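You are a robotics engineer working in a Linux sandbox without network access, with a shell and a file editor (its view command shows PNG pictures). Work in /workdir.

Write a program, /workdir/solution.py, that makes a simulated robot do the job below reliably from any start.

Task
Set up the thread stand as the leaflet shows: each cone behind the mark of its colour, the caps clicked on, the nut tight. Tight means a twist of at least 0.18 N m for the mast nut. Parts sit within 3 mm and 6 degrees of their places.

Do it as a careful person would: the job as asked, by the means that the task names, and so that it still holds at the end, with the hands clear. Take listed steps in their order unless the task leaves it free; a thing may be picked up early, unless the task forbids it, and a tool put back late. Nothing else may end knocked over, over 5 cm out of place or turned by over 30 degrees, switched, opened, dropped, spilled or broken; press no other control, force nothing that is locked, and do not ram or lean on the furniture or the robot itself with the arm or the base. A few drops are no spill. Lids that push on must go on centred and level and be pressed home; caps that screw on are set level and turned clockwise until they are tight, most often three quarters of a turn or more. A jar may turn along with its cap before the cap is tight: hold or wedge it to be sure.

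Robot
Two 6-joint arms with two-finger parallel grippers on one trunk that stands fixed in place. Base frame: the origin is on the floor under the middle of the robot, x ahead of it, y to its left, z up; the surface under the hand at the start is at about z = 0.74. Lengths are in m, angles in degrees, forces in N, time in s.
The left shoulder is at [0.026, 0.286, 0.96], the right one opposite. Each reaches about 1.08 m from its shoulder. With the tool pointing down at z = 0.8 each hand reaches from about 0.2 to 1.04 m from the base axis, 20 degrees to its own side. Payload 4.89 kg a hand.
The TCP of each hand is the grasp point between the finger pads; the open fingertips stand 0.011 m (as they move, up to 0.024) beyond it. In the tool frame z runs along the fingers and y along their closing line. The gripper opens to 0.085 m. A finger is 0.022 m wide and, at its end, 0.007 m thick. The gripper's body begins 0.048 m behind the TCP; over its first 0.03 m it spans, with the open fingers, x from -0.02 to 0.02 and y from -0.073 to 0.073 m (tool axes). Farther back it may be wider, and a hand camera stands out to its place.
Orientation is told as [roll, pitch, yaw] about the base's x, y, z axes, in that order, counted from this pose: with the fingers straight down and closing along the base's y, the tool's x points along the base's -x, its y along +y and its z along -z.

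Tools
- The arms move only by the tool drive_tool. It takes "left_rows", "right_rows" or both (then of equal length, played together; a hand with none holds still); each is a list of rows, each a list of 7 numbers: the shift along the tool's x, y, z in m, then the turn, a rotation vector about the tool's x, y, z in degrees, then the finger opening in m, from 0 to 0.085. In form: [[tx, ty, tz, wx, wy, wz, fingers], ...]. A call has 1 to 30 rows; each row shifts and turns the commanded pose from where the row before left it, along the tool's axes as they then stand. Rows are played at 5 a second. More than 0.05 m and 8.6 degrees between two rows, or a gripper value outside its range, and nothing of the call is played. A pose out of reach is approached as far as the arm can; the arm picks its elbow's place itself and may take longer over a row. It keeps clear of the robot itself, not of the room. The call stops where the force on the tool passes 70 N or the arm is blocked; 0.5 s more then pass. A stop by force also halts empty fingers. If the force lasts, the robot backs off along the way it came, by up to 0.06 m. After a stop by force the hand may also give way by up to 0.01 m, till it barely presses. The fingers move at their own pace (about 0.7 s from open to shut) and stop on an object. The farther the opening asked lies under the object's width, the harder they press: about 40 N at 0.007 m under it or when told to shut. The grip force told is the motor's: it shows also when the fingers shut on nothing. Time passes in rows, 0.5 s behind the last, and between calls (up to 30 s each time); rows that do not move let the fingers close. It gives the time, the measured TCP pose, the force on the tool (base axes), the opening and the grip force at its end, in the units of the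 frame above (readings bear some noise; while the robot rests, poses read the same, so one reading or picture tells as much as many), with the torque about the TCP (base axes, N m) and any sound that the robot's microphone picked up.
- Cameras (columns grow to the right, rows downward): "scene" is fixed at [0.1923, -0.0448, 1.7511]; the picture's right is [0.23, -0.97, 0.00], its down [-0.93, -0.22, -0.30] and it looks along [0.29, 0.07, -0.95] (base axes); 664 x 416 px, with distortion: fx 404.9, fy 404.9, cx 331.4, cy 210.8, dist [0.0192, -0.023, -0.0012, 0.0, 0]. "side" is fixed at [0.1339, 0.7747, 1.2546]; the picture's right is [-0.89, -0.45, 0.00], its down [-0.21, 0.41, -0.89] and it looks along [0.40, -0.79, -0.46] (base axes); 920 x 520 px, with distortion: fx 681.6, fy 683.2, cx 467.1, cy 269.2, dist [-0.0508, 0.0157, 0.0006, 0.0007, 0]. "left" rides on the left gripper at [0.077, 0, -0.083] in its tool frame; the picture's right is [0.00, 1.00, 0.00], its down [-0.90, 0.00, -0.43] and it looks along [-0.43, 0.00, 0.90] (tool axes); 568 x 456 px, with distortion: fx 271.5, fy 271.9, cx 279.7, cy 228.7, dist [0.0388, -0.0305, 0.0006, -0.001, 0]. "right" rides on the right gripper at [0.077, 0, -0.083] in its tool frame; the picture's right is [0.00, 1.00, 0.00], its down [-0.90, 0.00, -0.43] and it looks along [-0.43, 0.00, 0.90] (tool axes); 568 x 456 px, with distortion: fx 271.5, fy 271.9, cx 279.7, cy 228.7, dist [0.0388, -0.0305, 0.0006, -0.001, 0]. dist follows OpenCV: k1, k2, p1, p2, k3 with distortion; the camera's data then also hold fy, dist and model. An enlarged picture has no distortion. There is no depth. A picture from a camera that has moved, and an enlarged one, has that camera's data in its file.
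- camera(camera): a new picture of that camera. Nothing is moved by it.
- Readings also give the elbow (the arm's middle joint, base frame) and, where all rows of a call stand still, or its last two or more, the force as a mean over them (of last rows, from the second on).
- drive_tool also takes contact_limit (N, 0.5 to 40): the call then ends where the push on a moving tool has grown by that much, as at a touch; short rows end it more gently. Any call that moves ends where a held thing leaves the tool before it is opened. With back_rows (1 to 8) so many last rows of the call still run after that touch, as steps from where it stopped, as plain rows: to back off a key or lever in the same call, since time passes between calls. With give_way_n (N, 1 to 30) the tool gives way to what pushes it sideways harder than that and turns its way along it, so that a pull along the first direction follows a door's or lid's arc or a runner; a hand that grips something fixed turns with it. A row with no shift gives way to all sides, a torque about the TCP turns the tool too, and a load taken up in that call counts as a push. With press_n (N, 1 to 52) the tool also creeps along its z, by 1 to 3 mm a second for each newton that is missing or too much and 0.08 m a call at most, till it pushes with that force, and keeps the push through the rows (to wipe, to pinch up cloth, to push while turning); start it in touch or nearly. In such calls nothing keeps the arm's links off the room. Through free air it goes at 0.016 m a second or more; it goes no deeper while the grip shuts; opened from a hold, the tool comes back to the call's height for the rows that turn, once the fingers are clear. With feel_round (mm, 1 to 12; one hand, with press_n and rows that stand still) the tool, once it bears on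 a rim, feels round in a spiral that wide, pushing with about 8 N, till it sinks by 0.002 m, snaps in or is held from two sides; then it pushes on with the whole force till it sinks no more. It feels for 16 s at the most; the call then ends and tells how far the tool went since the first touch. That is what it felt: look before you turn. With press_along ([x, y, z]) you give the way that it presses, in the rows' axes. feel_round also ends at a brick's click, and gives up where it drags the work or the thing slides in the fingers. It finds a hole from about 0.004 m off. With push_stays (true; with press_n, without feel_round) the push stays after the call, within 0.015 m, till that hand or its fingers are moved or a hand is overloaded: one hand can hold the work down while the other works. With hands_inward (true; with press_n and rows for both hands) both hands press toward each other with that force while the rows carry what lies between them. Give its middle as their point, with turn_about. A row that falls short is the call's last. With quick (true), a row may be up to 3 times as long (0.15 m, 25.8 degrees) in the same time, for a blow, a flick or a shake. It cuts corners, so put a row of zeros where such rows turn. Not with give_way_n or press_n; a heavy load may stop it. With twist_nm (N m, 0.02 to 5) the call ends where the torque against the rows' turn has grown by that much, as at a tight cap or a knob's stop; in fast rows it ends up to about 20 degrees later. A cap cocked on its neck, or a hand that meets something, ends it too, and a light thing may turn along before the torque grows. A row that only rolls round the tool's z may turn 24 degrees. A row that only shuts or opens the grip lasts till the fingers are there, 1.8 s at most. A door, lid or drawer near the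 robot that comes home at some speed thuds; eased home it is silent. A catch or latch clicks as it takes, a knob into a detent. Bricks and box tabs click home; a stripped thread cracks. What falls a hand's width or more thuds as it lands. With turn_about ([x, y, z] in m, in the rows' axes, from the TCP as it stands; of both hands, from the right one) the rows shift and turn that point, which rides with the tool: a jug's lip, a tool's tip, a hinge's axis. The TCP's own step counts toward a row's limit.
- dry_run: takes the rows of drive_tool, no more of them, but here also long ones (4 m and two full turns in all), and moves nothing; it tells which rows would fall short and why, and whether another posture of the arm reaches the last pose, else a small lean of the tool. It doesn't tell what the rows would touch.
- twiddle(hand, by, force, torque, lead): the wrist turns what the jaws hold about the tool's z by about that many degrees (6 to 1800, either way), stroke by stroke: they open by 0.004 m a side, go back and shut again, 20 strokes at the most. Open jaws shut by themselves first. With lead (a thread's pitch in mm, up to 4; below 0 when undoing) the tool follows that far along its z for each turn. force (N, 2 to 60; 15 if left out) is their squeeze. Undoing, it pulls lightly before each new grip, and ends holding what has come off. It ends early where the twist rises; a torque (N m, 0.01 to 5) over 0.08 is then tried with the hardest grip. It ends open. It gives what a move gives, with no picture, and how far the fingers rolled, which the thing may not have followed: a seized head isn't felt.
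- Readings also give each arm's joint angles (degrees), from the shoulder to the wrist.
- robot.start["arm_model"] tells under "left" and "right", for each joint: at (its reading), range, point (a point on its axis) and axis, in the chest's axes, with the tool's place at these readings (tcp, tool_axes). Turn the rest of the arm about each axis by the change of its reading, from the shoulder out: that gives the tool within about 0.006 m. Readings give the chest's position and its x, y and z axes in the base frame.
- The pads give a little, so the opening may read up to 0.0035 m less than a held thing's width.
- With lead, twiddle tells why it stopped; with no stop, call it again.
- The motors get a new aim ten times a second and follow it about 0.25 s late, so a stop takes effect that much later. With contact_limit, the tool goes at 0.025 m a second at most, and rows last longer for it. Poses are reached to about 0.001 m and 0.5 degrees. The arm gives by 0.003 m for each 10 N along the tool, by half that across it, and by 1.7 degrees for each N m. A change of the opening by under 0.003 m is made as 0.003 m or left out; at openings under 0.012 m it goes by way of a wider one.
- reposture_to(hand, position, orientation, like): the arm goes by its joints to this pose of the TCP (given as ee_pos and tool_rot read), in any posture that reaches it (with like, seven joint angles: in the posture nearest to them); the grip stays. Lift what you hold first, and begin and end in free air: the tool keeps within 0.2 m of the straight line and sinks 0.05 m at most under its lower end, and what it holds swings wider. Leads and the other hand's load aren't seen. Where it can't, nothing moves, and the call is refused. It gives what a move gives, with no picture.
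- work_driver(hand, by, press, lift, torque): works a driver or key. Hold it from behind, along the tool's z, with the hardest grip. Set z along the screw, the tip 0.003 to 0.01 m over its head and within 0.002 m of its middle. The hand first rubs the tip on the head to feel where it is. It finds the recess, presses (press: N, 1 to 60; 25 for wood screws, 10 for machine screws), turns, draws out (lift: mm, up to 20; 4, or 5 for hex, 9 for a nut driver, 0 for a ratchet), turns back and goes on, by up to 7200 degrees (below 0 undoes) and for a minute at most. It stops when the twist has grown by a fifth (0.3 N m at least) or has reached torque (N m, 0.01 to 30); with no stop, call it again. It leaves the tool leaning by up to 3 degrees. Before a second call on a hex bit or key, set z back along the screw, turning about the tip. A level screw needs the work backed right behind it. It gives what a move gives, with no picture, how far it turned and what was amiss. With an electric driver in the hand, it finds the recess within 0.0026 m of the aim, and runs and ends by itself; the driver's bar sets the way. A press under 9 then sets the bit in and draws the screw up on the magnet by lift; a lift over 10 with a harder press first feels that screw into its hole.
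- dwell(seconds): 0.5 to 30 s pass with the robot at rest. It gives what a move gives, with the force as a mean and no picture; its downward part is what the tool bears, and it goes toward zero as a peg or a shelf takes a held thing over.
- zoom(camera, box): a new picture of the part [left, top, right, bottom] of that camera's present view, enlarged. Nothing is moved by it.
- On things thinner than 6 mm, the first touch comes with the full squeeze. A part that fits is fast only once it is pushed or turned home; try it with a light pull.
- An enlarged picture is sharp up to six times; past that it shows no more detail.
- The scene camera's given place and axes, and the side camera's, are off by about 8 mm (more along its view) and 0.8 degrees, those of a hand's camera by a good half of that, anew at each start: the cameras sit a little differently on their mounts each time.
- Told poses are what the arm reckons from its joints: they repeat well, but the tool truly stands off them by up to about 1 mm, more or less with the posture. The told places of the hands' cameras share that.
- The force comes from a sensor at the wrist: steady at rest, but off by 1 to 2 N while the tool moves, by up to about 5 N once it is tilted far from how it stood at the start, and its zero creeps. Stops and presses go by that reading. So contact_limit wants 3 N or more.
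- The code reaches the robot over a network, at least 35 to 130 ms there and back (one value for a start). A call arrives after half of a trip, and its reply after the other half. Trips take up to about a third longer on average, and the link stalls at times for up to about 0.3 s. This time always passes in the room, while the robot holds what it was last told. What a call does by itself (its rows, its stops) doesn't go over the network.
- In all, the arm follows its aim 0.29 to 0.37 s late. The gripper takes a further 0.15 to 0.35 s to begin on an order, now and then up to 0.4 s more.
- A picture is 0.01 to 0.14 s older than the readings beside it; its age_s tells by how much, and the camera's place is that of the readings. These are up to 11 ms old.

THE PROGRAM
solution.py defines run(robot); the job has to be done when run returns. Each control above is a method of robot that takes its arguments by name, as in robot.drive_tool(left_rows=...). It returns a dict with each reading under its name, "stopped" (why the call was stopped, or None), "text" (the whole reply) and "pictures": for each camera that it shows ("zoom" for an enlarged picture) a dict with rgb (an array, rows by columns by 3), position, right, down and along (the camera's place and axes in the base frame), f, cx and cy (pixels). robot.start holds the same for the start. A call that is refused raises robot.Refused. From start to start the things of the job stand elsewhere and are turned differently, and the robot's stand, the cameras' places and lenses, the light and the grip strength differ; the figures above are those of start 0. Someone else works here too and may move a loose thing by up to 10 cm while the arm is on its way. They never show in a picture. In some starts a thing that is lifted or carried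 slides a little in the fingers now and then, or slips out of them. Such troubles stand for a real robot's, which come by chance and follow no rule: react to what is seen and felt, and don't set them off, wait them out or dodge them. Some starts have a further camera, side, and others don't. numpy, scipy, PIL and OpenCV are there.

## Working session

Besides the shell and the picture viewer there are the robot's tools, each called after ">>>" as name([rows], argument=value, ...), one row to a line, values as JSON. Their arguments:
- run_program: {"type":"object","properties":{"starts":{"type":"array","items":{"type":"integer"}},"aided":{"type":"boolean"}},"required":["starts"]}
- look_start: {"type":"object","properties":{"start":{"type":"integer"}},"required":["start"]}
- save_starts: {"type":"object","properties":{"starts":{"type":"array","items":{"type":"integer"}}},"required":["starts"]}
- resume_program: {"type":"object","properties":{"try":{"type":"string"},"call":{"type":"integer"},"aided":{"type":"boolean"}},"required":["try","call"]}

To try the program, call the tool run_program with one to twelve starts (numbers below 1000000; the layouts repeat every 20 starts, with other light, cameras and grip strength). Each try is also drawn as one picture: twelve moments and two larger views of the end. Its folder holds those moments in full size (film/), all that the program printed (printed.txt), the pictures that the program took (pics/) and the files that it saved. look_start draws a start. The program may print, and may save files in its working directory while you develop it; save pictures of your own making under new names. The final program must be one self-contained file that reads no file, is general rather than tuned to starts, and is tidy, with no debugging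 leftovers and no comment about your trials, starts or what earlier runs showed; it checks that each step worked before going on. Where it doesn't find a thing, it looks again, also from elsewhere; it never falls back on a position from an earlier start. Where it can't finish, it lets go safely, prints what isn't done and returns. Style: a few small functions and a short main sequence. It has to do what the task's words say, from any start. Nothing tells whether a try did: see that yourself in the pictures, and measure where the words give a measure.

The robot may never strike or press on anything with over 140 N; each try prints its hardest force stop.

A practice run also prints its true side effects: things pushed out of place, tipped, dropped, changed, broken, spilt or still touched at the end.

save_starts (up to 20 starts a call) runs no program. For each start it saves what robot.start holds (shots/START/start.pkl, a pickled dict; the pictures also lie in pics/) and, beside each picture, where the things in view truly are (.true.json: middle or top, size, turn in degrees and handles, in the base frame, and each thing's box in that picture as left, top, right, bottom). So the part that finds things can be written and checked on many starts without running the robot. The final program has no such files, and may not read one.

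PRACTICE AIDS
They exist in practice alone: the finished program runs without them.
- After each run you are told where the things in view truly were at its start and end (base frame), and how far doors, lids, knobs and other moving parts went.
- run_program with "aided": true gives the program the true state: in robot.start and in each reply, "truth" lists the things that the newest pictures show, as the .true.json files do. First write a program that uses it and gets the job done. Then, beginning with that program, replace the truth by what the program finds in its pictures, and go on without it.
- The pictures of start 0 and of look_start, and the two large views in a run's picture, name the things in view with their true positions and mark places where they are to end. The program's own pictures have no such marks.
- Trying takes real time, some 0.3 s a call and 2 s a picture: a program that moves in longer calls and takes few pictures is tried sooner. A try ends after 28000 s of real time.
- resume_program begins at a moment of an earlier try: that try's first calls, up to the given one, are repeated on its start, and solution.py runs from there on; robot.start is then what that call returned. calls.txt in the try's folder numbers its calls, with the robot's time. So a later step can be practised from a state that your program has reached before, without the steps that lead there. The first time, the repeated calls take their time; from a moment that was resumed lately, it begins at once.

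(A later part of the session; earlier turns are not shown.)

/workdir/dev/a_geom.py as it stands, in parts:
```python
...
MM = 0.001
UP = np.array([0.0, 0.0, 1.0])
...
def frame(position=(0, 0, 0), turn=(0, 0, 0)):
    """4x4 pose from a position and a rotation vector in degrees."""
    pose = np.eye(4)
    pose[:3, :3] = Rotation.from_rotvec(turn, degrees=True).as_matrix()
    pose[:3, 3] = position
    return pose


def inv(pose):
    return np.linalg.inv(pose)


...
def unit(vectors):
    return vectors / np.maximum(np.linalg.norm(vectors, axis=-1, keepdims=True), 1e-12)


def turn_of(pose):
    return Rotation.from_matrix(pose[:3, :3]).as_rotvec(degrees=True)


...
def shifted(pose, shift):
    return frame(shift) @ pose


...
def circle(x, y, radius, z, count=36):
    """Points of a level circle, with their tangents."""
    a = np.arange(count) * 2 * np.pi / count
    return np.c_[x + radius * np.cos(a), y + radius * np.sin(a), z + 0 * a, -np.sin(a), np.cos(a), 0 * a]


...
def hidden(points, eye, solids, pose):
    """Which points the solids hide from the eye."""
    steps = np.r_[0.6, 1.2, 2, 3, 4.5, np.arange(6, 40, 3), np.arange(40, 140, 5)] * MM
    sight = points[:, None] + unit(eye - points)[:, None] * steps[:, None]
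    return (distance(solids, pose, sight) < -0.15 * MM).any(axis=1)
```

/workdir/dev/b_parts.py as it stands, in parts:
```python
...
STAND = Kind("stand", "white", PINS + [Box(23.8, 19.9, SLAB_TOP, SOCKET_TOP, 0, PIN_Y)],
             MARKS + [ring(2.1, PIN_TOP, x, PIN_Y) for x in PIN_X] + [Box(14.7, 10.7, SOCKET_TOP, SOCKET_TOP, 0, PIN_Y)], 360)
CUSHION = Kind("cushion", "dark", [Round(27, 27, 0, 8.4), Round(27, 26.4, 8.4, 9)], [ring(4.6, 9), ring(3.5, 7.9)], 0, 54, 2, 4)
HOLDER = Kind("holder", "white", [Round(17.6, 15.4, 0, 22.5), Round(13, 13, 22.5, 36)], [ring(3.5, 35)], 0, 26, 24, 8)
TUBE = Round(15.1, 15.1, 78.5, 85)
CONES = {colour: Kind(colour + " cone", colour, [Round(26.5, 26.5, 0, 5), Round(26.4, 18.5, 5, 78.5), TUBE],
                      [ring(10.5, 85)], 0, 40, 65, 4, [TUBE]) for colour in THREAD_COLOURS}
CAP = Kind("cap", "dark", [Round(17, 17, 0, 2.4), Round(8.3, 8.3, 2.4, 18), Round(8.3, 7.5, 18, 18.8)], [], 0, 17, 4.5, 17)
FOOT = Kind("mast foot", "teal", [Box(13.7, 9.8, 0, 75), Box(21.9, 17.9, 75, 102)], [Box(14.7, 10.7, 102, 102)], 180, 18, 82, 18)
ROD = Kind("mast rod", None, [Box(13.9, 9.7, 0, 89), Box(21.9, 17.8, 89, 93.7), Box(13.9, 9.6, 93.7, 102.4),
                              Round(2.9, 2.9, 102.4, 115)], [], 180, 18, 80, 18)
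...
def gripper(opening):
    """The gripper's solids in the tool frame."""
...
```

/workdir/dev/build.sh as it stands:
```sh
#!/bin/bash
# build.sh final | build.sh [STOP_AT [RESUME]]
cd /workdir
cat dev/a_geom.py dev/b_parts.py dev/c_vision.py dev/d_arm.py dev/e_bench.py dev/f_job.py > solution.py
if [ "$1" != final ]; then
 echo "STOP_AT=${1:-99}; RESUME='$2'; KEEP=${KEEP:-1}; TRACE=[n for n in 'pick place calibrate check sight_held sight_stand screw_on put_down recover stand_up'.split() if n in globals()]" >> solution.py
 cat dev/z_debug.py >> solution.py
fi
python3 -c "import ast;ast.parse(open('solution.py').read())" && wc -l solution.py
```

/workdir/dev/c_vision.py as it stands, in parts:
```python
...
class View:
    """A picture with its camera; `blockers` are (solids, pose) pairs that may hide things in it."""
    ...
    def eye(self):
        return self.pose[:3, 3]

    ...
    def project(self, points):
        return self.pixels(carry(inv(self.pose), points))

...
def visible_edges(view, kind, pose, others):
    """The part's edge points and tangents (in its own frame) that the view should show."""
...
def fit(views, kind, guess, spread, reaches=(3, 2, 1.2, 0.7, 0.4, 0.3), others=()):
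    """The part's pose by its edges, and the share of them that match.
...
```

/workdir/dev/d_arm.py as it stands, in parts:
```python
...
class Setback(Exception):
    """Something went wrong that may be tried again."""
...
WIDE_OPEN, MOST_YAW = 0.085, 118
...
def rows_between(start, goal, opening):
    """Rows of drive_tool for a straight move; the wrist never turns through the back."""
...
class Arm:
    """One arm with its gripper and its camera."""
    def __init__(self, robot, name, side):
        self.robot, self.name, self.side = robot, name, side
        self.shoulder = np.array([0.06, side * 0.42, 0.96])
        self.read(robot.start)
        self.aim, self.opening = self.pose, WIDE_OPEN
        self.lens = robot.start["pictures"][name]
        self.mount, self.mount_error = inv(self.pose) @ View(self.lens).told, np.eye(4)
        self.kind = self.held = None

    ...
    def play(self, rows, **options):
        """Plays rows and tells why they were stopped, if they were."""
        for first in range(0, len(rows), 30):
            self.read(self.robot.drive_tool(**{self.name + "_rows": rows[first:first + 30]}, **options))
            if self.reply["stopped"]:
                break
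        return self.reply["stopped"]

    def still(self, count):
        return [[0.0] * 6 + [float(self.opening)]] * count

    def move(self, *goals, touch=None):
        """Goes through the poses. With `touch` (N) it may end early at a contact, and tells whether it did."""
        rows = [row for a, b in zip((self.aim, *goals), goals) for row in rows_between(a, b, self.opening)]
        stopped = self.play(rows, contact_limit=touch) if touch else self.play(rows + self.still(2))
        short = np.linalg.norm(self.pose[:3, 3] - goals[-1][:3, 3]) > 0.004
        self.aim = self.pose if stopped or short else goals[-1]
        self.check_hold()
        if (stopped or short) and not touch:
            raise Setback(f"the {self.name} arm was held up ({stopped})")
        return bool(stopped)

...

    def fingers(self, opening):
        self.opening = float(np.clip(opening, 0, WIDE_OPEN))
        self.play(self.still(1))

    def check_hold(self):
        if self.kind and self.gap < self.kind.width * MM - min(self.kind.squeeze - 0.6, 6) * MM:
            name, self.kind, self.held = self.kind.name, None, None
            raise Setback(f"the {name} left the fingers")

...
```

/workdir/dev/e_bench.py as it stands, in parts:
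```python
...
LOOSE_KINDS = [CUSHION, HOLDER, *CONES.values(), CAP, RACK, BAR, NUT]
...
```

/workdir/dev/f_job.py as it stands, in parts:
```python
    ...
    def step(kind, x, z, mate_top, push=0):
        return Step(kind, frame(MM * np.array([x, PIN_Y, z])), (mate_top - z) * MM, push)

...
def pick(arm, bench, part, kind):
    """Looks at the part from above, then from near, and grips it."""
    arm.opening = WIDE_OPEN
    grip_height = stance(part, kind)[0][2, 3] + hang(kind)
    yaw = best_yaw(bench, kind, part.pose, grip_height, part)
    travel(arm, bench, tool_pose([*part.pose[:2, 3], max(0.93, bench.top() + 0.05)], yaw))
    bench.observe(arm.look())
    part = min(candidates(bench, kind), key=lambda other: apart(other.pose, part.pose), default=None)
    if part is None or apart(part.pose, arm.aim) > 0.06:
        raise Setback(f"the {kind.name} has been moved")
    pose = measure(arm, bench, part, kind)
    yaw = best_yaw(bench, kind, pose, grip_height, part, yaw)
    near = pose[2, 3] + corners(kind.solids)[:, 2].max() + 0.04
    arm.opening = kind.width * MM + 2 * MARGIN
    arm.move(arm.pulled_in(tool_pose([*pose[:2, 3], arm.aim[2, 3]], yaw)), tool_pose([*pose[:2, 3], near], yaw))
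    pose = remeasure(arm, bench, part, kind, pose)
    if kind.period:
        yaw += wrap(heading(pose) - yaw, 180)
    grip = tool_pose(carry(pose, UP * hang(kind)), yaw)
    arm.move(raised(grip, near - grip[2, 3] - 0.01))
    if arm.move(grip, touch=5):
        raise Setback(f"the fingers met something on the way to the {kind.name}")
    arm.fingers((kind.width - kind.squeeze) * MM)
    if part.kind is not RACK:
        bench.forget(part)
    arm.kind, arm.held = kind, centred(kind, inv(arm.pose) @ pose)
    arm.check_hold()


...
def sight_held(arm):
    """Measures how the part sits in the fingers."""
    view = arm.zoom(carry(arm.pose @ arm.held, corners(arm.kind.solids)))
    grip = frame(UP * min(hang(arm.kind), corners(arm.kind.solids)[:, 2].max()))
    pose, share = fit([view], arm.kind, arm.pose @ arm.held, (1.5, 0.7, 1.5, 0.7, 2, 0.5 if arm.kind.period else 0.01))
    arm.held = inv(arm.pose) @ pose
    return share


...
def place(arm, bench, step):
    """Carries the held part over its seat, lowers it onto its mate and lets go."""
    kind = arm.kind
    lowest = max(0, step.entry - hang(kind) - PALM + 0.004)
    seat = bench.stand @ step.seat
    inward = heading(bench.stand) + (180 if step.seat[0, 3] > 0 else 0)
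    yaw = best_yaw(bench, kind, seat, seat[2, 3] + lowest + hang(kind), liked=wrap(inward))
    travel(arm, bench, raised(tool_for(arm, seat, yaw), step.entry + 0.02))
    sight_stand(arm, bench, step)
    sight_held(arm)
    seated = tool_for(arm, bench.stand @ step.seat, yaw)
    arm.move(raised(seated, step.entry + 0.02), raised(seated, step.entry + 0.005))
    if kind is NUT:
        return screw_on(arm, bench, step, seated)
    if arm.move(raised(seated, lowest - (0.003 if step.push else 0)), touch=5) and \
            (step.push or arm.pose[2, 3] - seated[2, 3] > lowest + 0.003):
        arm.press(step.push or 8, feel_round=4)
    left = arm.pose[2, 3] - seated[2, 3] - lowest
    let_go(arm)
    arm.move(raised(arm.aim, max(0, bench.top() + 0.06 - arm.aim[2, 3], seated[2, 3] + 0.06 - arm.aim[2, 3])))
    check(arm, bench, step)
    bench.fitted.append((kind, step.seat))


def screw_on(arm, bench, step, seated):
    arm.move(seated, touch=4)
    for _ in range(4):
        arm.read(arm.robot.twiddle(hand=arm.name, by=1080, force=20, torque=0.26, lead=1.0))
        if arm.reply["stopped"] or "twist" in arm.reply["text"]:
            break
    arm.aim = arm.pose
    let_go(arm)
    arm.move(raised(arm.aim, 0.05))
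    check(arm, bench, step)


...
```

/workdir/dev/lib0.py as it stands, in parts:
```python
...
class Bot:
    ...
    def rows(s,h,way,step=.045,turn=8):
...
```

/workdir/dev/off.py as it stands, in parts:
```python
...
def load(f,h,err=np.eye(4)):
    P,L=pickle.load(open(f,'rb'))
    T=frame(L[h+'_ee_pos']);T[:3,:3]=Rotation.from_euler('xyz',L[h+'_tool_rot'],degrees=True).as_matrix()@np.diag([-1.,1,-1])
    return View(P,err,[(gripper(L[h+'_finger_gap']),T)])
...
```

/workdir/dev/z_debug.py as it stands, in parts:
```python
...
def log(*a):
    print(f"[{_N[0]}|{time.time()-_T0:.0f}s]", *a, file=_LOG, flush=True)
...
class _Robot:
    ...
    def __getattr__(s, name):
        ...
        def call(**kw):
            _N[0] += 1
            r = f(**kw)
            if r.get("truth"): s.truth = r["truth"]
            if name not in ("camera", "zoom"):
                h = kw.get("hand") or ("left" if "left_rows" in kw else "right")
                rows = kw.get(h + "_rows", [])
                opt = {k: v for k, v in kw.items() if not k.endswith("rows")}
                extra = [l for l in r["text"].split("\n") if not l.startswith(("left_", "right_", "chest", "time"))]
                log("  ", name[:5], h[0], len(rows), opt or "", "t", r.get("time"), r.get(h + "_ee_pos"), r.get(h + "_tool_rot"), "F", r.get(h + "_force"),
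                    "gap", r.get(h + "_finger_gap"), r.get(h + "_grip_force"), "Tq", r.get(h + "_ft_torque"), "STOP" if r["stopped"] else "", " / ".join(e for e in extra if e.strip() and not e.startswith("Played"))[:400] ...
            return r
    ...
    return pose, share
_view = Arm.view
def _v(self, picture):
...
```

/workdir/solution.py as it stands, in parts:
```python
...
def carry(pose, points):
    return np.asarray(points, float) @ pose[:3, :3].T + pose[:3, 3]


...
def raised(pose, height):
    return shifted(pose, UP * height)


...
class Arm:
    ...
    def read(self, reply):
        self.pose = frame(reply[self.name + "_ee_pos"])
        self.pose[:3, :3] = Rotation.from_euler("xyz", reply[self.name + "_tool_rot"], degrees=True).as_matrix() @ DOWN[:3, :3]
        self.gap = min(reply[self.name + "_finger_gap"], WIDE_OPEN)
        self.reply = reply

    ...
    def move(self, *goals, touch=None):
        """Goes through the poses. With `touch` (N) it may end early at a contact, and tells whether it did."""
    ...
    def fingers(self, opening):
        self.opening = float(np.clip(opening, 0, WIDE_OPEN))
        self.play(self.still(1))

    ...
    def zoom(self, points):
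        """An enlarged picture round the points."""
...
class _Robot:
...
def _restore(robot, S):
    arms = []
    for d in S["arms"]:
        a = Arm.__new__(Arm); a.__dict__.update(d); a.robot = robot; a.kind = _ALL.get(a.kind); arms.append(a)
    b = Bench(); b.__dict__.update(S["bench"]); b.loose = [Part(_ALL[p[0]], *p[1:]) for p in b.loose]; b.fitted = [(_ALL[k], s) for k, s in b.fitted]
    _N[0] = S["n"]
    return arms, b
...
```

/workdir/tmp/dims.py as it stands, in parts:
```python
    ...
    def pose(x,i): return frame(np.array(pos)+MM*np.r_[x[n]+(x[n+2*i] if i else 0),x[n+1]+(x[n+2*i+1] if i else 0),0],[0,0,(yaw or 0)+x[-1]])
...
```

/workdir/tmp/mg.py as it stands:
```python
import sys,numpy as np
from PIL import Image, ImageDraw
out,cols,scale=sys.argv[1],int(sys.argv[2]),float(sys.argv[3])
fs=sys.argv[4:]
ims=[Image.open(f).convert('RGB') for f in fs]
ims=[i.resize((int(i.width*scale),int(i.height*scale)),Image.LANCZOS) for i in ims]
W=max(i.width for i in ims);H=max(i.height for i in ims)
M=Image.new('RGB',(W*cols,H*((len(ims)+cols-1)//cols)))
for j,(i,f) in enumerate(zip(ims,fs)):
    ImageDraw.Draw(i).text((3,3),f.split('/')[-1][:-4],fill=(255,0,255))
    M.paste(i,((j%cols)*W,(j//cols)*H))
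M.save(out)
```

```bash
cd /workdir && cut -c1-260 runs/007_start0/log.txt | grep -v '^ ' | tail -32; sed -n 40,50p runs/007_start0/calls.txt; ls runs/007_start0; wc -l dev/[a-f]_*.py
```

```text
[33|33s] fit stand share 0.89 (601.5,-41.6,744.9|[ -0.3  -0.1 -88.5]) d (-2.0,0.4,4.9|[-0.2 -0.2  0.2])
[34|34s]    drive r 8  t 52.6 [0.5141, -0.0799, 0.9741] [21.3, -6.0, -41.0] F [-0.1, -0.1, 0.1] gap 0.0851 0.0 Tq [0.01, -0.01, 0.03]  right joints allow a turn about the tool's z of: [110.0, -230.0]
[35|35s] fit stand share 0.85 (601.2,-46.4,742.4|[  0.1  -0.4 -88.5]) d (0.7,-0.8,2.4|[ 0.3 -0.2  0.9])
[36|37s]    drive r 13  t 56.2 [0.4965, -0.125, 0.9955] [-2.0, -21.8, 40.3] F [-0.2, -0.2, 0.0] gap 0.0851 0.0 Tq [0.02, -0.02, 0.02]  right joints allow a turn about the tool's z of: [190.0, -150.0]
[37|38s] fit stand share 0.9 (609.9,-48.0,742.2|[  0.9  -0.1 -88.3]) d (2.0,-0.8,2.2|[0.7 0.5 0.9])
[38|39s]    drive r 8  t 58.8 [0.6035, -0.0593, 0.9598] [0.1, -0.1, 80.0] F [-0.6, -0.3, 0.0] gap 0.0851 0.1 Tq [0.03, -0.1, 0.0]  right joints allow a turn about the tool's z of: [230.0, -110.0]
[39|39s] fit stand share 0.88 (612.3,-46.1,745.0|[  0.5   0.1 -88.5]) d (1.6,0.2,5.0|[0.2 0.4 0.8])
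[39|40s] fit stand share 0.89 (607.5,-43.0,740.9|[  0.1   0.  -88.5]) d (0.1,0.2,0.3|[0.1 0.1 0. ])
[39|40s] fit stand share 0.89 (607.3,-42.9,740.8|[ -0.    0.1 -88.5]) d (-0.0,-0.1,0.2|[-0.1  0.   0. ])
[39|40s] fit stand share 0.85 (607.2,-42.9,740.7|[  0.1  -0.1 -88.5]) d (-0.0,-0.2,0.1|[0.1 0.  0. ])
[39|40s] fit stand share 0.85 (608.0,-42.5,740.1|[  0.1  -0.  -88.5]) d (-0.4,0.7,-0.5|[0.1 0.1 0.1])
[39|40s] fit stand share 0.88 (607.3,-43.0,740.8|[  0.1  -0.  -88.5]) d (0.1,-0.0,0.2|[0.1 0.1 0. ])
[39|40s] fit stand share 0.89 (607.5,-42.9,741.0|[  0.2   0.  -88.6]) d (0.0,0.2,0.2|[0.1 0.1 0. ])
[39|40s] fit stand share 0.89 (607.3,-42.9,740.8|[ -0.    0.1 -88.6]) d (-0.0,-0.0,0.0|[-0.1  0.   0. ])
[39|40s] fit stand share 0.86 (607.2,-42.9,740.8|[  0.1  -0.1 -88.5]) d (-0.1,-0.1,0.0|[0.1 0.  0. ])
[39|40s] fit stand share 0.84 (608.0,-42.5,740.2|[  0.1  -0.  -88.5]) d (-0.4,0.7,-0.6|[0.1 0.1 0. ])
[39|40s] fit stand share 0.88 (607.3,-43.0,740.9|[  0.1   0.  -88.5]) d (0.1,-0.1,0.1|[0.1 0.1 0. ])
[40|42s]    drive r 15  t 63.4 [0.4202, -0.4803, 1.0996] [0.0, 0.0, 0.0] F [-0.3, 0.1, -0.1] gap 0.0851 0.0 Tq [-0.01, -0.04, -0.01]  right joints allow a turn about the tool's z of: [200.0, -140.0]
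[40|47s] ==== STEP 0 cushion loose: hol55,34 hol65,43 red84,26 cus42,-28 cap50,-29 cap51,-36 cap52,-20 cap58,-27 rac66,-28 nut73,-31 cus49,6 cus51,14 yel72,19 gre63,19 blu64,28 gui71,-7 cus44,24 hol43,-10 hol54,24
[40|47s] > pick left  cushion cushion
[41|51s]    drive l 15  t 72.7 [0.5062, 0.1423, 0.9294] [0.0, -0.2, 14.9] F [-0.3, 1.1, 0.2] gap 0.0851 0.0 Tq [-0.15, -0.03, 0.01]  left joints allow a turn about the tool's z of: [200.0, -140.0]
[43|53s] fit cushion share 0.87 (505.9,142.3,741.4|[ 0.  -0.  14.9]) d (0.3,-0.4,0.5|[-0. -0.  0.])
[44|54s]    drive l 8  t 75.8 [0.5049, 0.1423, 0.7897] [0.2, -0.1, 30.0] F [0.1, 0.0, 0.4] gap 0.0664 0.1 Tq [0.01, 0.02, 0.02]  left joints allow a turn about the tool's z of: [220.0, -120.0]
[45|55s] fit cushion share 0.92 (505.9,142.6,741.6|[-0.  -0.  14.9]) d (0.1,0.3,0.1|[-0. -0.  0.])
[46|56s]    drive l 3  t 77.3 [0.505, 0.1424, 0.7795] [0.2, -0.1, 30.0] F [0.2, -0.1, -0.1] gap 0.0664 0.1 Tq [0.03, 0.03, 0.02]  left joints allow a turn about the tool's z of: [220.0, -120.0]
[47|56s]    drive l 1 {'contact_limit': 5} t 78.7 [0.5048, 0.1423, 0.7634] [0.2, -0.1, 30.0] F [0.0, 0.3, 0.1] gap 0.0664 0.0 Tq [-0.04, -0.01, 0.03]  left joints allow a turn about the tool's z of: [220.0, -120.0]
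[48|58s]    drive l 1  t 81.1 [0.5047, 0.1424, 0.7626] [0.2, 0.0, 30.0] F [-0.6, 0.1, 0.6] gap 0.0501 0.1 Tq [0.0, -0.1, 0.02]  left joints allow a turn about the tool's z of: [220.0, -120.0]
[48|58s] SETBACK the cushion left the fingers
[48|58s] Traceback (most recent call last):
<run_path>.Setback: the cushion left the fingers

[48|58s] END
40 63.4 s drive_tool
41 72.7 s drive_tool
42 72.8 s camera
43 73.4 s zoom
44 75.8 s drive_tool
45 75.9 s zoom
46 77.3 s drive_tool
47 78.7 s drive_tool
48 81.1 s drive_tool
calls.txt
f012.jpg
f012.pkl
f014.jpg
f014.pkl
f016.jpg
f016.pkl
f018.jpg
f018.pkl
f020.jpg
f020.pkl
f031.jpg
f031.pkl
f033.jpg
f033.pkl
f035.jpg
f035.pkl
f037.jpg
f037.pkl
f039.jpg
f039.pkl
f043.jpg
f043.pkl
f045.jpg
f045.pkl
film
film.png
log.txt
pics
printed.txt
solution.py
state00.pkl
  157 dev/a_geom.py
   56 dev/b_parts.py
  308 dev/c_vision.py
  109 dev/d_arm.py
  124 dev/e_bench.py
  211 dev/f_job.py
  965 total
```

```bash
cd /workdir && ls runs/007_start0/film; python3 tmp/mg.py tmp/a.png 3 0.9 runs/007_start0/f04{3,5}.jpg runs/007_start0/f039.jpg
```

```text
00_0s.png
01_6s.png
02_13s.png
03_21s.png
04_27s.png
05_35s.png
06_50s.png
07_56s.png
08_63s.png
09_73s.png
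10_79s.png
11_81s.png
```

View /workdir/tmp/a.png

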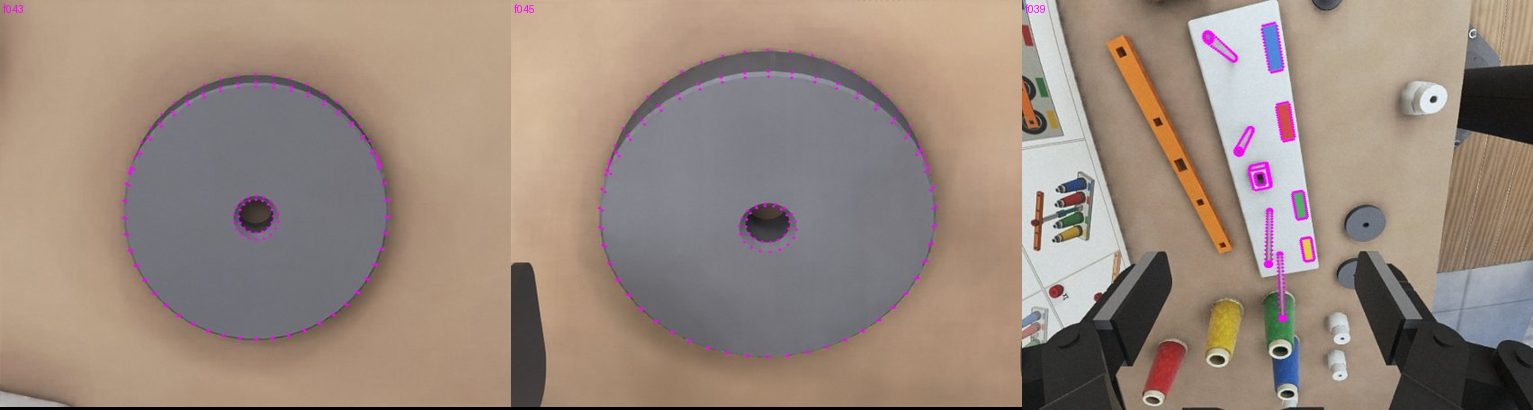

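```bash
cd /workdir && cat > dev/exp.sh <<'EOF'
#!/bin/bash
# exp.sh file : dev build with another run()
cd /workdir; dev/build.sh 99 >/dev/null; cat $1 >> solution.py
EOF
chmod +x dev/exp.sh; cat > tmp/x1.py <<'EOF'
def run(robot):
    robot=_Robot(robot)
    arms,bench=_restore(robot,pickle.load(open('/workdir/runs/007_start0/state00.pkl','rb')))
    a=arms[0];a.read(robot.start);a.aim=a.pose
    for g in(.055,.052,.049,.046,.043,.04):
        a.fingers(g);print(g,a.gap,a.reply['left_grip_force'])
    v=a.zoom(carry(a.pose,[[.03,.04,.02],[-.03,-.04,.02]]));Image.fromarray(v.rgb).save('z.png')
    a.move(raised(a.aim,.05));print(a.reply['text'])
    v=a.zoom(carry(a.pose,[[.03,.04,.02],[-.03,-.04,.02]]));Image.fromarray(v.rgb).save('z2.png')
EOF
dev/exp.sh tmp/x1.py
```

```text
(no output)
```

>>> resume_program(try="runs/007_start0", call=47)

```text
start 0: the program ran to its end; ended at 91 s after 9 calls; force stops 0; side effects: ts pad2 is still touched; picture: runs/008_start0/film.png
truly, at the start (base frame, m): thread stand base middle [0.608, -0.043, 0.801], turned -88.0 degrees; cone cushion middle [0.439, 0.239, 0.744], turned -77.0 degrees; cone holder middle [0.432, -0.094, 0.758], turned 77.0 degrees; thread cone middle [0.718, 0.184, 0.782], turned 179.0 degrees; cone cushion middle [0.42, -0.277, 0.744], turned -156.0 degrees; cone holder middle [0.65, 0.431, 0.758], turned -27.0 degrees; thread cone middle [0.631, 0.182, 0.782], turned -88.0 degrees; cone cushion middle [0.506, 0.142, 0.744], turned 145.0 degrees; cone holder middle [0.549, 0.336, 0.758], turned -59.0 degrees; thread cone middle [0.839, 0.259, 0.782], turned -104.0 degrees; cone cushion middle [0.49, 0.055, 0.744], turned 93.0 degrees; cone holder middle [0.54, 0.241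, 0.758], turned 50.0 degrees; thread cone middle [0.636, 0.28, 0.782], turned -71.0 degrees; mast foot middle [0.659, -0.25, 0.795], turned -86.0 degrees; mast rod middle [0.663, -0.31, 0.802], turned -86.0 degrees; thread guide bar middle [0.71, -0.068, 0.745], turned 99.0 degrees
truly, at the end (base frame, m): thread stand base middle [0.608, -0.043, 0.801], turned -88.0 degrees; cone cushion middle [0.439, 0.239, 0.744], turned -77.0 degrees; cone holder middle [0.432, -0.094, 0.758], turned 77.0 degrees; thread cone middle [0.718, 0.184, 0.782], turned 179.0 degrees; cone cushion middle [0.42, -0.277, 0.744], turned -156.0 degrees; cone holder middle [0.65, 0.431, 0.758], turned -27.0 degrees; thread cone middle [0.631, 0.182, 0.782], turned -88.0 degrees; cone cushion middle [0.505, 0.143, 0.793], turned 145.0 degrees; cone holder middle [0.549, 0.336, 0.758], turned -59.0 degrees; thread cone middle [0.839, 0.259, 0.782], turned -104.0 degrees; cone cushion middle [0.49, 0.055, 0.744], turned 93.0 degrees; cone holder middle [0.54, 0.241, 0.758], turned 50.0 degrees; thread cone middle [0.636, 0.28, 0.782], turned -71.0 degrees; mast foot middle [0.659, -0.25, 0.795], turned -86.0 degrees; mast rod middle [0.663, -0.31, 0.802], turned -86.0 degrees; thread guide bar middle [0.71, -0.068, 0.745], turned 99.0 degrees
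0.055 0.0552 0.1
0.052 0.0585 1.8
0.049 0.0501 6.5
0.046 0.0493 10.8
0.043 0.0476 18.7
0.04 0.0468 25.2
time: 90.9
left_ee_pos: [0.5044, 0.1424, 0.8133]
left_tool_rot: [0.2, -0.2, 30.0]
left_force: [0.6, 0.2, -0.5]
left_mean force: [-0.03, 0.25, -0.18]
left_ft_torque: [0.0, 0.08, 0.0]
left_finger_gap: 0.0468
left_grip_force: 25.4
left_joint angles: [17.3, 21.4, 0.0, 118.6, 139.9, 90.3, 47.3]
left_elbow: [0.2058, 0.367, 1.3559]
right_ee_pos: [0.42, -0.48, 1.0993]
right_tool_rot: [0.0, 0.0, 0.0]
right_force: [-0.4, 0.0, 0.2]
right_mean force: [-0.44, 0.11, 0.02]
right_ft_torque: [0.01, -0.05, 0.01]
right_finger_gap: 0.0851
right_grip_force: 0.1
right_joint angles: [-31.0, -21.0, 0.0, 113.3, 92.3, 90.0, -31.0]
right_elbow: [-0.067, -0.3358, 1.3571]
left joints allow a turn about the tool's z of: [220.0, -120.0]
chest position: [-0.0001, -0.0001, 0.9599]
chest axes: [[1.0, 0.0, 0.0], [0.0, 1.0, 0.0], [0.0, 0.0, 1.0]]
```

```bash
cd /workdir && python3 - <<'EOF'
p='/workdir/dev/d_arm.py'; s=open(p).read()
s=s.replace("if self.kind and self.gap < self.kind.width * MM - min(self.kind.squeeze - 0.6, 6) * MM:","if self.kind and self.gap < max(self.opening + MM, (self.kind.width - 8) * MM):")
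open(p,'w').write(s)
p='/workdir/dev/b_parts.py'; s=open(p).read()
s=s.replace("0, 54, 2, 4)","0, 54, 2, 10)").replace("0, 40, 65, 4, [TUBE]","0, 40, 65, 7, [TUBE]")
open(p,'w').write(s)
p='/workdir/dev/z_debug.py'; s=open(p).read()
s=s.replace('''not l.startswith(("left_", "right_", "chest", "time"))''','''not l.startswith(("left_", "right_", "chest", "time", "left joints", "right joints"))''')
s=s.replace('''_view = Arm.view''','''_move = Arm.move
def _m(self, *goals, **k):
    r = _move(self, *goals, **k)
    log("      off goal", np.round((self.pose[:3, 3] - goals[-1][:3, 3]) * 1000, 1), np.round(turn_of(self.pose @ inv(goals[-1])), 1))
    return r
Arm.move = _m
_view = Arm.view''')
open(p,'w').write(s)
EOF
dev/build.sh 5 /workdir/runs/007_start0/state00.pkl
```

```text
1059 solution.py
```

>>> resume_program(try="runs/007_start0", call=40)

```text
start 0: the program ran to its end; ended at 111 s after 24 calls; force stops 0; side effects: none; picture: runs/009_start0/film.png
truly, at the start (base frame, m): thread stand base middle [0.608, -0.043, 0.801], turned -88.0 degrees; cone cushion middle [0.439, 0.239, 0.744], turned -77.0 degrees; cone holder middle [0.432, -0.094, 0.758], turned 77.0 degrees; thread cone middle [0.718, 0.184, 0.782], turned 179.0 degrees; cone cushion middle [0.42, -0.277, 0.744], turned -156.0 degrees; cone holder middle [0.65, 0.431, 0.758], turned -27.0 degrees; thread cone middle [0.631, 0.182, 0.782], turned -88.0 degrees; cone cushion middle [0.506, 0.142, 0.744], turned 145.0 degrees; cone holder middle [0.549, 0.336, 0.758], turned -59.0 degrees; thread cone middle [0.839, 0.259, 0.782], turned -104.0 degrees; cone cushion middle [0.49, 0.055, 0.744], turned 93.0 degrees; cone holder middle [0.54, 0.241, 0.758], turned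 50.0 degrees; thread cone middle [0.636, 0.28, 0.782], turned -71.0 degrees; mast foot middle [0.659, -0.25, 0.795], turned -86.0 degrees; mast rod middle [0.663, -0.31, 0.802], turned -86.0 degrees; thread guide bar middle [0.71, -0.068, 0.745], turned 99.0 degrees
truly, at the end (base frame, m): thread stand base middle [0.608, -0.043, 0.801], turned -88.0 degrees; cone cushion middle [0.439, 0.239, 0.744], turned -77.0 degrees; cone holder middle [0.432, -0.094, 0.758], turned 77.0 degrees; thread cone middle [0.718, 0.184, 0.782], turned 179.0 degrees; cone cushion middle [0.42, -0.277, 0.744], turned -156.0 degrees; cone holder middle [0.65, 0.431, 0.758], turned -27.0 degrees; thread cone middle [0.631, 0.182, 0.782], turned -88.0 degrees; cone cushion middle [0.612, 0.079, 0.758], turned 24.0 degrees; cone holder middle [0.549, 0.336, 0.758], turned -59.0 degrees; thread cone middle [0.839, 0.259, 0.782], turned -104.0 degrees; cone cushion middle [0.49, 0.055, 0.744], turned 93.0 degrees; cone holder middle [0.54, 0.241, 0.758], turned 50.0 degrees; thread cone middle [0.636, 0.28, 0.782], turned -71.0 degrees; mast foot middle [0.659, -0.25, 0.795], turned -86.0 degrees; mast rod middle [0.663, -0.31, 0.802], turned -86.0 degrees; thread guide bar middle [0.71, -0.068, 0.745], turned 99.0 degrees
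e
    pick(arm, bench, candidates(bench, step.kind)[i], step.kind)
    ~~~~^^^^^^^^^^^^^^^^^^^^^^^^^^^^^^^^^^^^^^^^^^^^^^^^^^^^^^^^
  File "solution.py", line 1024, in g
    try: return f(*a, **k)
                ~^^^^^^^^^
  File "solution.py", line 842, in pick
    arm.move(raised(grip, near - grip[2, 3] - 0.01))
    ~~~~~~~~^^^^^^^^^^^^^^^^^^^^^^^^^^^^^^^^^^^^^^^^
  File "solution.py", line 1012, in _m
    r = _move(self, *goals, **k)
  File "solution.py", line 600, in move
    raise Setback(f"the {self.name} arm was held up ({stopped})")
<run_path>.Setback: the left arm was held up (None)
```

```bash
cd /workdir && cat > dev/lg.sh <<'EOF'
#!/bin/bash
# lg.sh rundir [from-regex [n]]
f=$(ls -d /workdir/runs/$1*/ | head -1)log.txt
if [ -n "$2" ]; then grep -m1 -A${3:-60} -E "$2" $f; else cat $f; fi | grep -v '^ ' | sed 's/  */ /g; s/, /,/g' | cut -c1-${W:-230}
EOF
chmod +x dev/lg.sh; dev/lg.sh 009; python3 tmp/mg.py tmp/a.png 3 0.9 runs/009_start0/f0*.jpg; ls runs/009_start0/*.jpg
```

```text
[40|30s] ==== STEP 0 cushion loose: hol55,34 hol65,43 red84,26 cus42,-28 cap50,-29 cap51,-36 cap52,-20 cap58,-27 rac66,-28 nut73,-31 cus49,6 cus51,14 yel72,19 gre63,19 blu64,28 gui71,-7 cus44,24 hol43,-10 hol54,24
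[40|30s] > pick left cushion cushion
[41|31s] drive l 15 t 67.2 [0.5062,0.1424,0.9292] [0.1,-0.1,15.1] F [0.2,-0.2,-0.2] gap 0.0851 0.2 Tq [0.03,0.04,0.01] 
[41|31s] off goal [-0.4 -0.3 -0.8] [ 0.1 -0.1 0.1]
[43|33s] fit cushion share 0.86 (505.7,142.3,741.5|[ 0. -0. 15.1]) d (0.5,0.3,0.6|[ 0. -0. 0.])
[44|34s] drive l 8 t 70.5 [0.505,0.1422,0.7894] [0.1,-0.1,30.1] F [-0.2,0.7,0.0] gap 0.0664 0.0 Tq [-0.1,-0.03,0.02] 
[44|34s] off goal [-0.7 -0.1 -1.1] [ 0.1 -0. 0.1]
[45|35s] fit cushion share 0.9 (505.9,142.5,741.6|[-0. -0. 15.1]) d (0.3,0.1,0.0|[-0. -0. 0.])
[46|36s] drive l 3 t 72.0 [0.5052,0.1423,0.7793] [0.1,-0.1,30.1] F [-0.4,-0.4,-0.1] gap 0.0664 0.1 Tq [0.06,-0.04,0.02] 
[46|36s] off goal [-0.7 -0.2 -1.2] [ 0.1 -0. 0.1]
[47|37s] drive l 1 {'contact_limit': 5} t 73.4 [0.5049,0.1421,0.7633] [0.1,-0.1,30.1] F [-0.2,0.9,-0.4] gap 0.0664 0.1 Tq [-0.12,-0.02,0.02] 
[47|37s] off goal [-1. -0.4 -0.9] [ 0.1 -0. 0.1]
[48|38s] drive l 1 t 75.4 [0.505,0.1422,0.7638] [0.1,-0.2,30.1] F [-0.5,-0.4,2.6] gap 0.0479 16.6 Tq [0.04,-0.04,0.01] 
[48|38s] > place left cushion
[49|42s] drive l 24 t 81.0 [0.6122,0.0797,0.9045] [0.1,-0.1,-88.4] F [-0.3,0.2,0.0] gap 0.0476 16.4 Tq [-0.03,-0.04,0.01] 
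[49|42s] off goal [-0.1 -0.5 -0.5] [ 0.1 -0.1 0.2]
[49|42s] > sight_stand left cushion
[50|44s] fit stand share 0.64 (608.3,-43.2,740.6|[ 0. 0. -88.1]) d (0.3,1.0,-0.2|[0. 0. 0.5])
[51|45s] fit stand share 0.6 (608.3,-43.1,740.7|[ -0. 0. -88.1]) d (-0.1,-0.1,0.1|[-0. 0. 0.])
[51|45s] > sight_held left
[52|45s] fit cushion share 0.37 (613.0,77.8,880.3|[ -2.5 -2. -88.4]) d (1.0,0.7,-2.0|[-0.4 -2.9 -0. ])
[53|47s] drive l 4 t 83.6 [0.611,0.0796,0.8909] [0.5,2.7,-88.4] F [-0.8,0.0,0.1] gap 0.0476 17.1 Tq [0.02,-0.1,0.02] 
[53|47s] off goal [-0.3 -0.2 -1.1] [-0.1 -0.1 0.2]
[54|48s] drive l 2 {'contact_limit': 5} t 85.0 [0.6123,0.0794,0.8831] [0.6,2.7,-88.4] F [2.4,0.3,-1.1] gap 0.0476 16.4 Tq [-0.08,-0.13,0.01] STOP stopped in row 1 (left hand): the force on the tool changed by as much as was asked;
[54|48s] off goal [ 1. -0.4 61.6] [-0.1 -0.2 0.2]
[55|60s] drive l 5 {'press_n': 8,'feel_round': 4} t 97.7 [0.6127,0.0801,0.8199] [0.7,2.2,-88.4] F [2.6,-7.3,2.6] gap 0.0476 15.7 Tq [-0.17,-0.01,0.03] 
[56|62s] drive l 1 t 99.7 [0.6127,0.0801,0.8198] [0.7,2.2,-88.4] F [0.0,0.3,0.3] gap 0.0661 0.1 Tq [-0.05,0.0,0.02] 
[57|62s] drive l 5 t 101.5 [0.6114,0.0816,0.9213] [0.7,2.7,-88.4] F [-1.1,-0.2,-0.6] gap 0.0661 0.2 Tq [0.03,-0.17,-0.01] 
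[57|62s] off goal [-1.3 1.5 -1.7] [0.5 0. 0. ]
[57|62s] > check left cushion
[58|63s] fit cushion share 0.82 (612.0,79.9,754.7|[ -0. -0.1 -88.1]) d (-0.8,-0.3,-0.1|[ 0.1 -0.1 0. ])
[58|63s] ==== STEP 1 cushion loose: hol55,34 hol65,43 red84,26 cus42,-28 cap50,-29 cap51,-36 cap52,-20 cap58,-27 rac66,-28 nut73,-31 blu64,28 gui71,-7 hol43,-10 cus44,24 cus49,6 hol54,24 yel72,18 cap64,19
[58|63s] > pick left cushion cushion
[59|65s] drive l 18 t 106.0 [0.4374,0.2411,0.9301] [0.6,0.4,-0.2] F [-0.3,0.1,0.6] gap 0.0848 0.1 Tq [0.0,-0.05,0.02] 
[59|65s] off goal [-0.6 2. 0.1] [ 0.6 0.4 -0.2]
[61|67s] fit cushion share 0.85 (438.0,239.9,741.2|[ 0. -0. -0.2]) d (-0.5,-0.9,0.3|[ 0. -0. 0.])
[62|68s] drive l 7 t 109.4 [0.4367,0.2431,0.7913] [0.6,0.4,-0.2] F [0.1,0.2,-0.2] gap 0.0661 0.1 Tq [-0.02,0.02,0.03] 
[62|68s] off goal [-1.3 3.2 1.1] [ 0.6 0.4 -0.2]
[63|69s] fit cushion share 0.92 (438.5,239.6,741.4|[ 0. 0. -0.2]) d (0.6,-0.3,0.2|[ 0. 0. -0.])
[64|69s] drive l 3 t 110.9 [0.4368,0.2432,0.7808] [0.6,0.4,-0.2] F [-0.1,1.0,0.7] gap 0.0661 0.0 Tq [-0.13,-0.01,0.02] 
[64|69s] SETBACK the left arm was held up (None)
[64|69s] Traceback (most recent call last):
<run_path>.Setback: the left arm was held up (None)

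[64|69s] END
runs/009_start0/f043.jpg
runs/009_start0/f045.jpg
runs/009_start0/f050.jpg
runs/009_start0/f051.jpg
runs/009_start0/f052.jpg
runs/009_start0/f058.jpg
runs/009_start0/f061.jpg
runs/009_start0/f063.jpg
```

View /workdir/tmp/a.png

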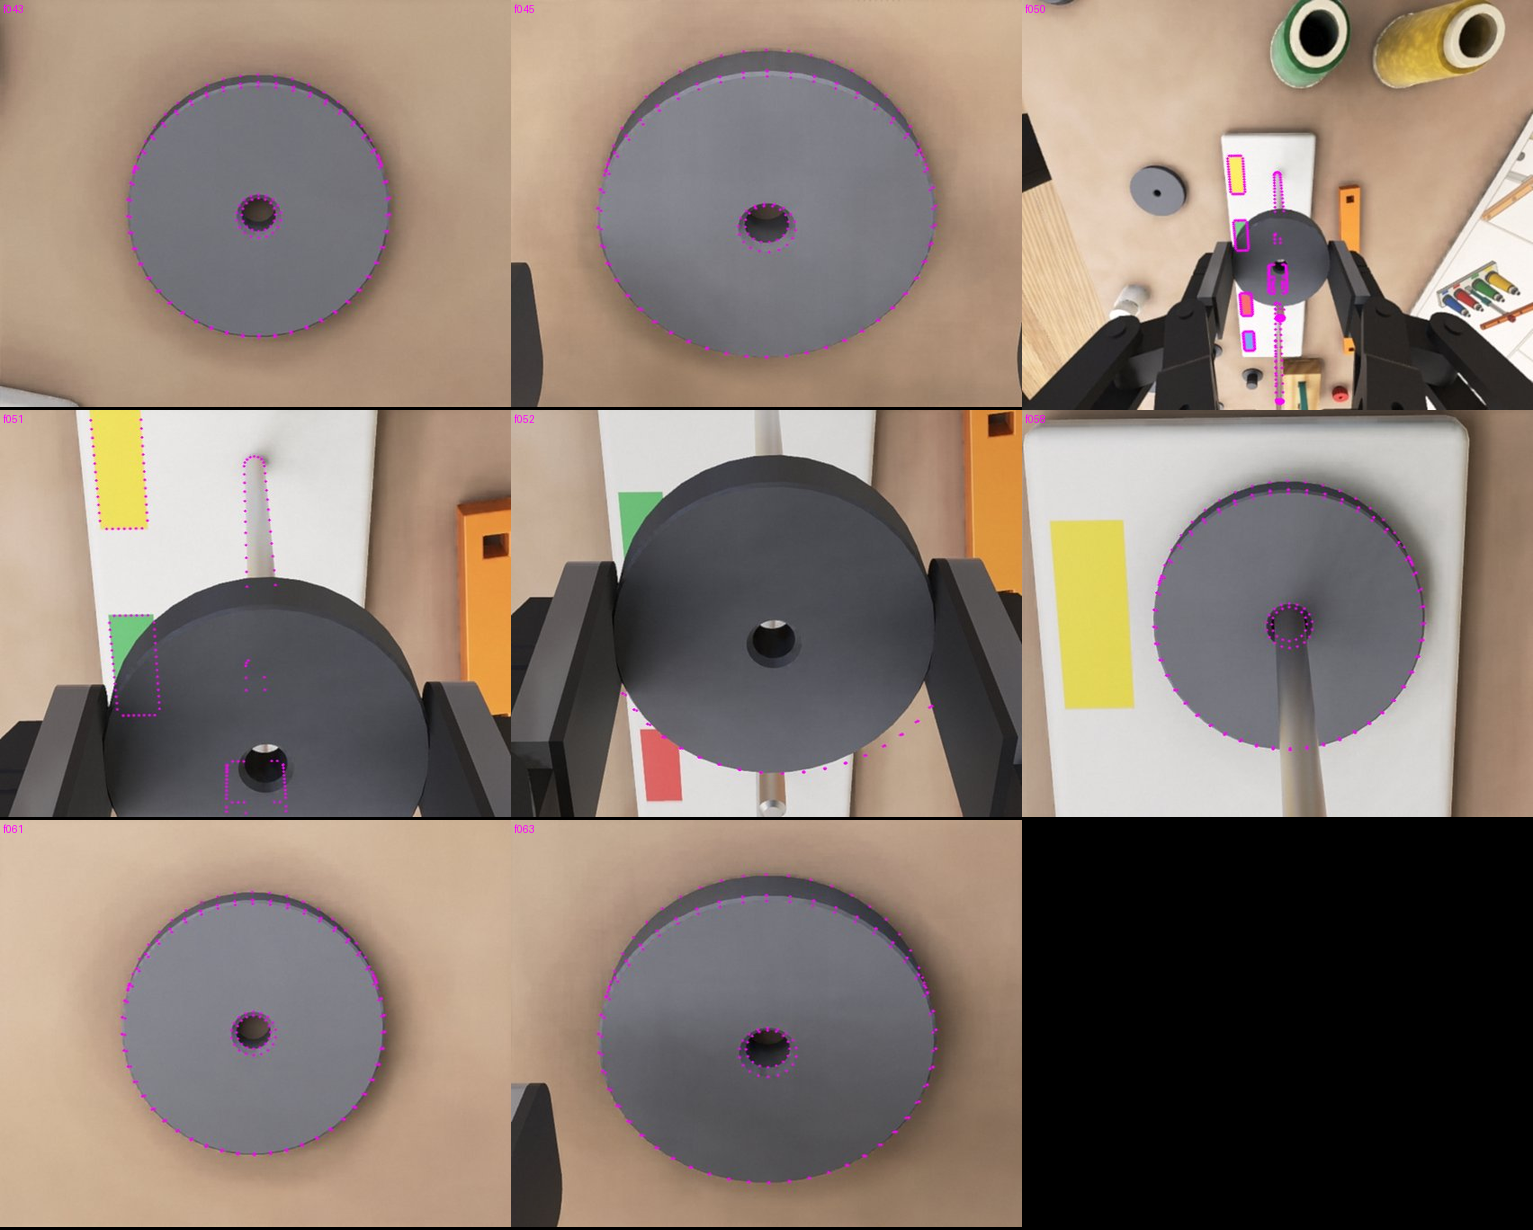

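```bash
cd /workdir && python3 - <<'EOF'
p='/workdir/dev/a_geom.py'; s=open(p).read()
s=s.replace('''    steps = np.r_[0.6, 1.2, 2, 3, 4.5, np.arange(6, 40, 3), np.arange(40, 140, 5)] * MM
    sight = points[:, None] + unit(eye - points)[:, None] * steps[:, None]
''','''    steps = np.r_[0.6, 1.2, 2, 3, 4.5, np.arange(6, 40, 3), np.arange(40, 260, 5)] * MM
    steps = np.minimum(steps, np.linalg.norm(eye - points, axis=1, keepdims=True) - 0.03)
    sight = points[:, None] + unit(eye - points)[:, None] * steps[..., None]
''')
open(p,'w').write(s)
p='/workdir/dev/d_arm.py'; s=open(p).read()
s=s.replace("self.aim, self.opening = self.pose, WIDE_OPEN","self.opening = WIDE_OPEN")
a=s.index("    def move(self");b=s.index("    def fingers")
s=s[:a]+'''    def rows(self, *goals):
        return [row for a, b in zip((self.pose, *goals), goals) for row in rows_between(a, b, self.opening)]

    def move(self, *goals):
        """Goes through the poses, in free air."""
        for way in (goals, goals[-1:], goals[-1:]):
            stopped = self.play(self.rows(*way) + self.still(2))
            self.check_hold()
            miss = np.linalg.norm(self.pose[:3, 3] - goals[-1][:3, 3])
            if stopped or miss < 0.0025:
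                break
        if stopped or miss > 0.006:
            raise Setback(f"the {self.name} arm was held up ({stopped})")

    def lower(self, depth, touch, **options):
        """Goes straight down and tells whether a push of `touch` newtons ended that early."""
        stopped = self.play(self.rows(raised(self.pose, -depth)), contact_limit=touch, **options)
        self.check_hold()
        return bool(stopped)

    def press(self, force, **options):
        self.play(self.still(5), press_n=force, **options)
        self.check_hold()

'''+s[b:]
open(p,'w').write(s)
for f in('e_bench','f_job'):
    p=f'/workdir/dev/{f}.py'; s=open(p).read()
    s=s.replace("    arm.aim = arm.pose\n","").replace(".aim",".pose")
    s=s.replace("if arm.move(grip, touch=5):","if arm.lower(arm.pose[2, 3] - grip[2, 3], 5):")
    s=s.replace('''    arm.move(raised(seated, step.entry + 0.02), raised(seated, step.entry + 0.005))
''','''    arm.move(raised(seated, step.entry + 0.012))
    tip = carry(arm.pose @ arm.held, (0, 0, 0))
    arm.move(shifted(arm.pose, carry(bench.stand @ step.seat, UP * (step.entry + 0.004)) - tip))
''')
    s=s.replace("arm.move(raised(seated, lowest - (0.003 if step.push else 0)), touch=5)","arm.lower(step.entry + 0.004 - lowest + (0.003 if step.push else 0), 6)")
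    s=s.replace("arm.move(seated, touch=4)","arm.lower(0.02, 4)")
    open(p,'w').write(s)
EOF
cat > dev/off.py <<'EOF'
import glob,json,pickle,time,os
exec(''.join(open(f'/workdir/dev/{f}.py').read() for f in('a_geom','b_parts','c_vision','d_arm','e_bench','f_job')))
from PIL import Image
np.set_printoptions(precision=2,suppress=True,linewidth=200)
ALL={k.name:k for k in [*LOOSE_KINDS,FOOT,ROD,STAND]}
def pp(p): return f"({p[0,3]*1000:.1f},{p[1,3]*1000:.1f},{p[2,3]*1000:.1f}|{np.round(turn_of(p),1)})"
def truth(i):
    T={}
    for f in glob.glob(f'/workdir/shots/{i%20}/pics/*.true.json'):
        for t in json.load(open(f))['things']: T[(t['name'],tuple(t['centre']))]=t
    return list(T.values())
def load(f,h,err=np.eye(4)):
    P,L=pickle.load(open(f,'rb'))
    T=frame(L[h+'_ee_pos']);T[:3,:3]=Rotation.from_euler('xyz',L[h+'_tool_rot'],degrees=True).as_matrix()@np.diag([-1.,1,-1])
    return View(P,err,[(gripper(L[h+'_finger_gap']),T)])
def loadfit(f):
    "views, kind, guess, spread, pose, share"
    D,k,*rest=pickle.load(open(f,'rb'));V=[]
    for d in D:
        v=View.__new__(View);v.__dict__.update(d);v.tool=d['blockers'][0][1];v.blockers=[(gripper(d['gap']),v.tool)];V.append(v)
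    return (V,ALL.get(k),*rest)
def draw(v,kind,pose,im=None,col=(255,0,255),others=()):
    im=v.rgb.copy() if im is None else im
    E=visible_edges(v,kind,pose,others)
    for u in v.project(carry(pose,E[:,:3])): cv2.circle(im,tuple(int(a*16) for a in u),12,col,-1,cv2.LINE_AA,4)
    return im
EOF
cat > tmp/t5.py <<'EOF'
exec(open('/workdir/dev/off.py').read())
V,K,g,sp,p,sh=loadfit('runs/009_start0/f052.pkl')
print(V[0].gap)
for sx in(1,1.02,1.04):
  for sy in(.88,.9,.92,.94,.96):
    S=np.diag([sx,sy,1,1])
    p,s=fit(V,K,g@S,(1.5,.7,1.5,.7,2,.01));print(sx,sy,round(s,2),pp(inv(g)@p@inv(S)))
S=np.diag([1,.92,1,1]);p,s=fit(V,K,g@S,(1.5,.7,1.5,.7,2,.01))
Image.fromarray(draw(V[0],K,p)).save('tmp/a.png')
EOF
python3 tmp/t5.py
```

```text
0.0476
1 0.88 0.8 (-0.7,-0.8,0.6|[-0.1  0.8  0. ])
1 0.9 0.91 (1.0,-0.8,-1.4|[-0.2 -0.6 -0. ])
1 0.92 0.84 (2.3,-0.7,-3.0|[-0.3 -1.7 -0. ])
1 0.94 0.51 (1.6,-0.4,-2.1|[ 0.5 -1.   0. ])
1 0.96 0.41 (1.3,-0.5,-1.8|[ 0.1 -0.7 -0. ])
1.02 0.88 0.76 (-0.6,-0.8,0.5|[-0.   2.1  0. ])
1.02 0.9 0.81 (1.1,-0.7,-1.6|[-0.2  0.6  0. ])
1.02 0.92 0.92 (2.6,-0.7,-3.3|[-0.2 -0.6 -0. ])
1.02 0.94 0.52 (2.5,-0.3,-3.2|[-0.2 -0.4  0. ])
1.02 0.96 0.39 (1.4,0.1,-1.8|[0.4 0.3 0. ])
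1.04 0.88 0.68 (-0.5,-0.8,0.3|[ 0.   3.3 -0. ])
1.04 0.9 0.77 (1.1,-0.7,-1.6|[-0.1  2.   0. ])
1.04 0.92 0.83 (2.8,-0.7,-3.6|[-0.1  0.5 -0. ])
1.04 0.94 0.52 (2.4,-0.3,-3.1|[-0.1  1.   0. ])
1.04 0.96 0.37 (1.4,0.1,-1.9|[ 0.5  1.5 -0. ])
```

```bash
cd /workdir && python3 - <<'EOF'
p='/workdir/dev/f_job.py'; s=open(p).read()
a=s.index("    grip = frame(UP * min(hang");b=s.index("    return share\n")
s=s[:a]+'''    squash = np.diag([1, (arm.gap / MM + 0.5) / CUSHION.width if arm.kind is CUSHION else 1, 1, 1])
    pose, share = fit([view], arm.kind, arm.pose @ arm.held @ squash, (1.5, 0.7, 1, 0.5, 1.5, 0.5 if arm.kind.period else 0.01))
    arm.held = inv(arm.pose) @ pose @ inv(squash)
'''+s[b:]
open(p,'w').write(s)
EOF
dev/build.sh 13 /workdir/runs/007_start0/state00.pkl
```

```text
1069 solution.py
```

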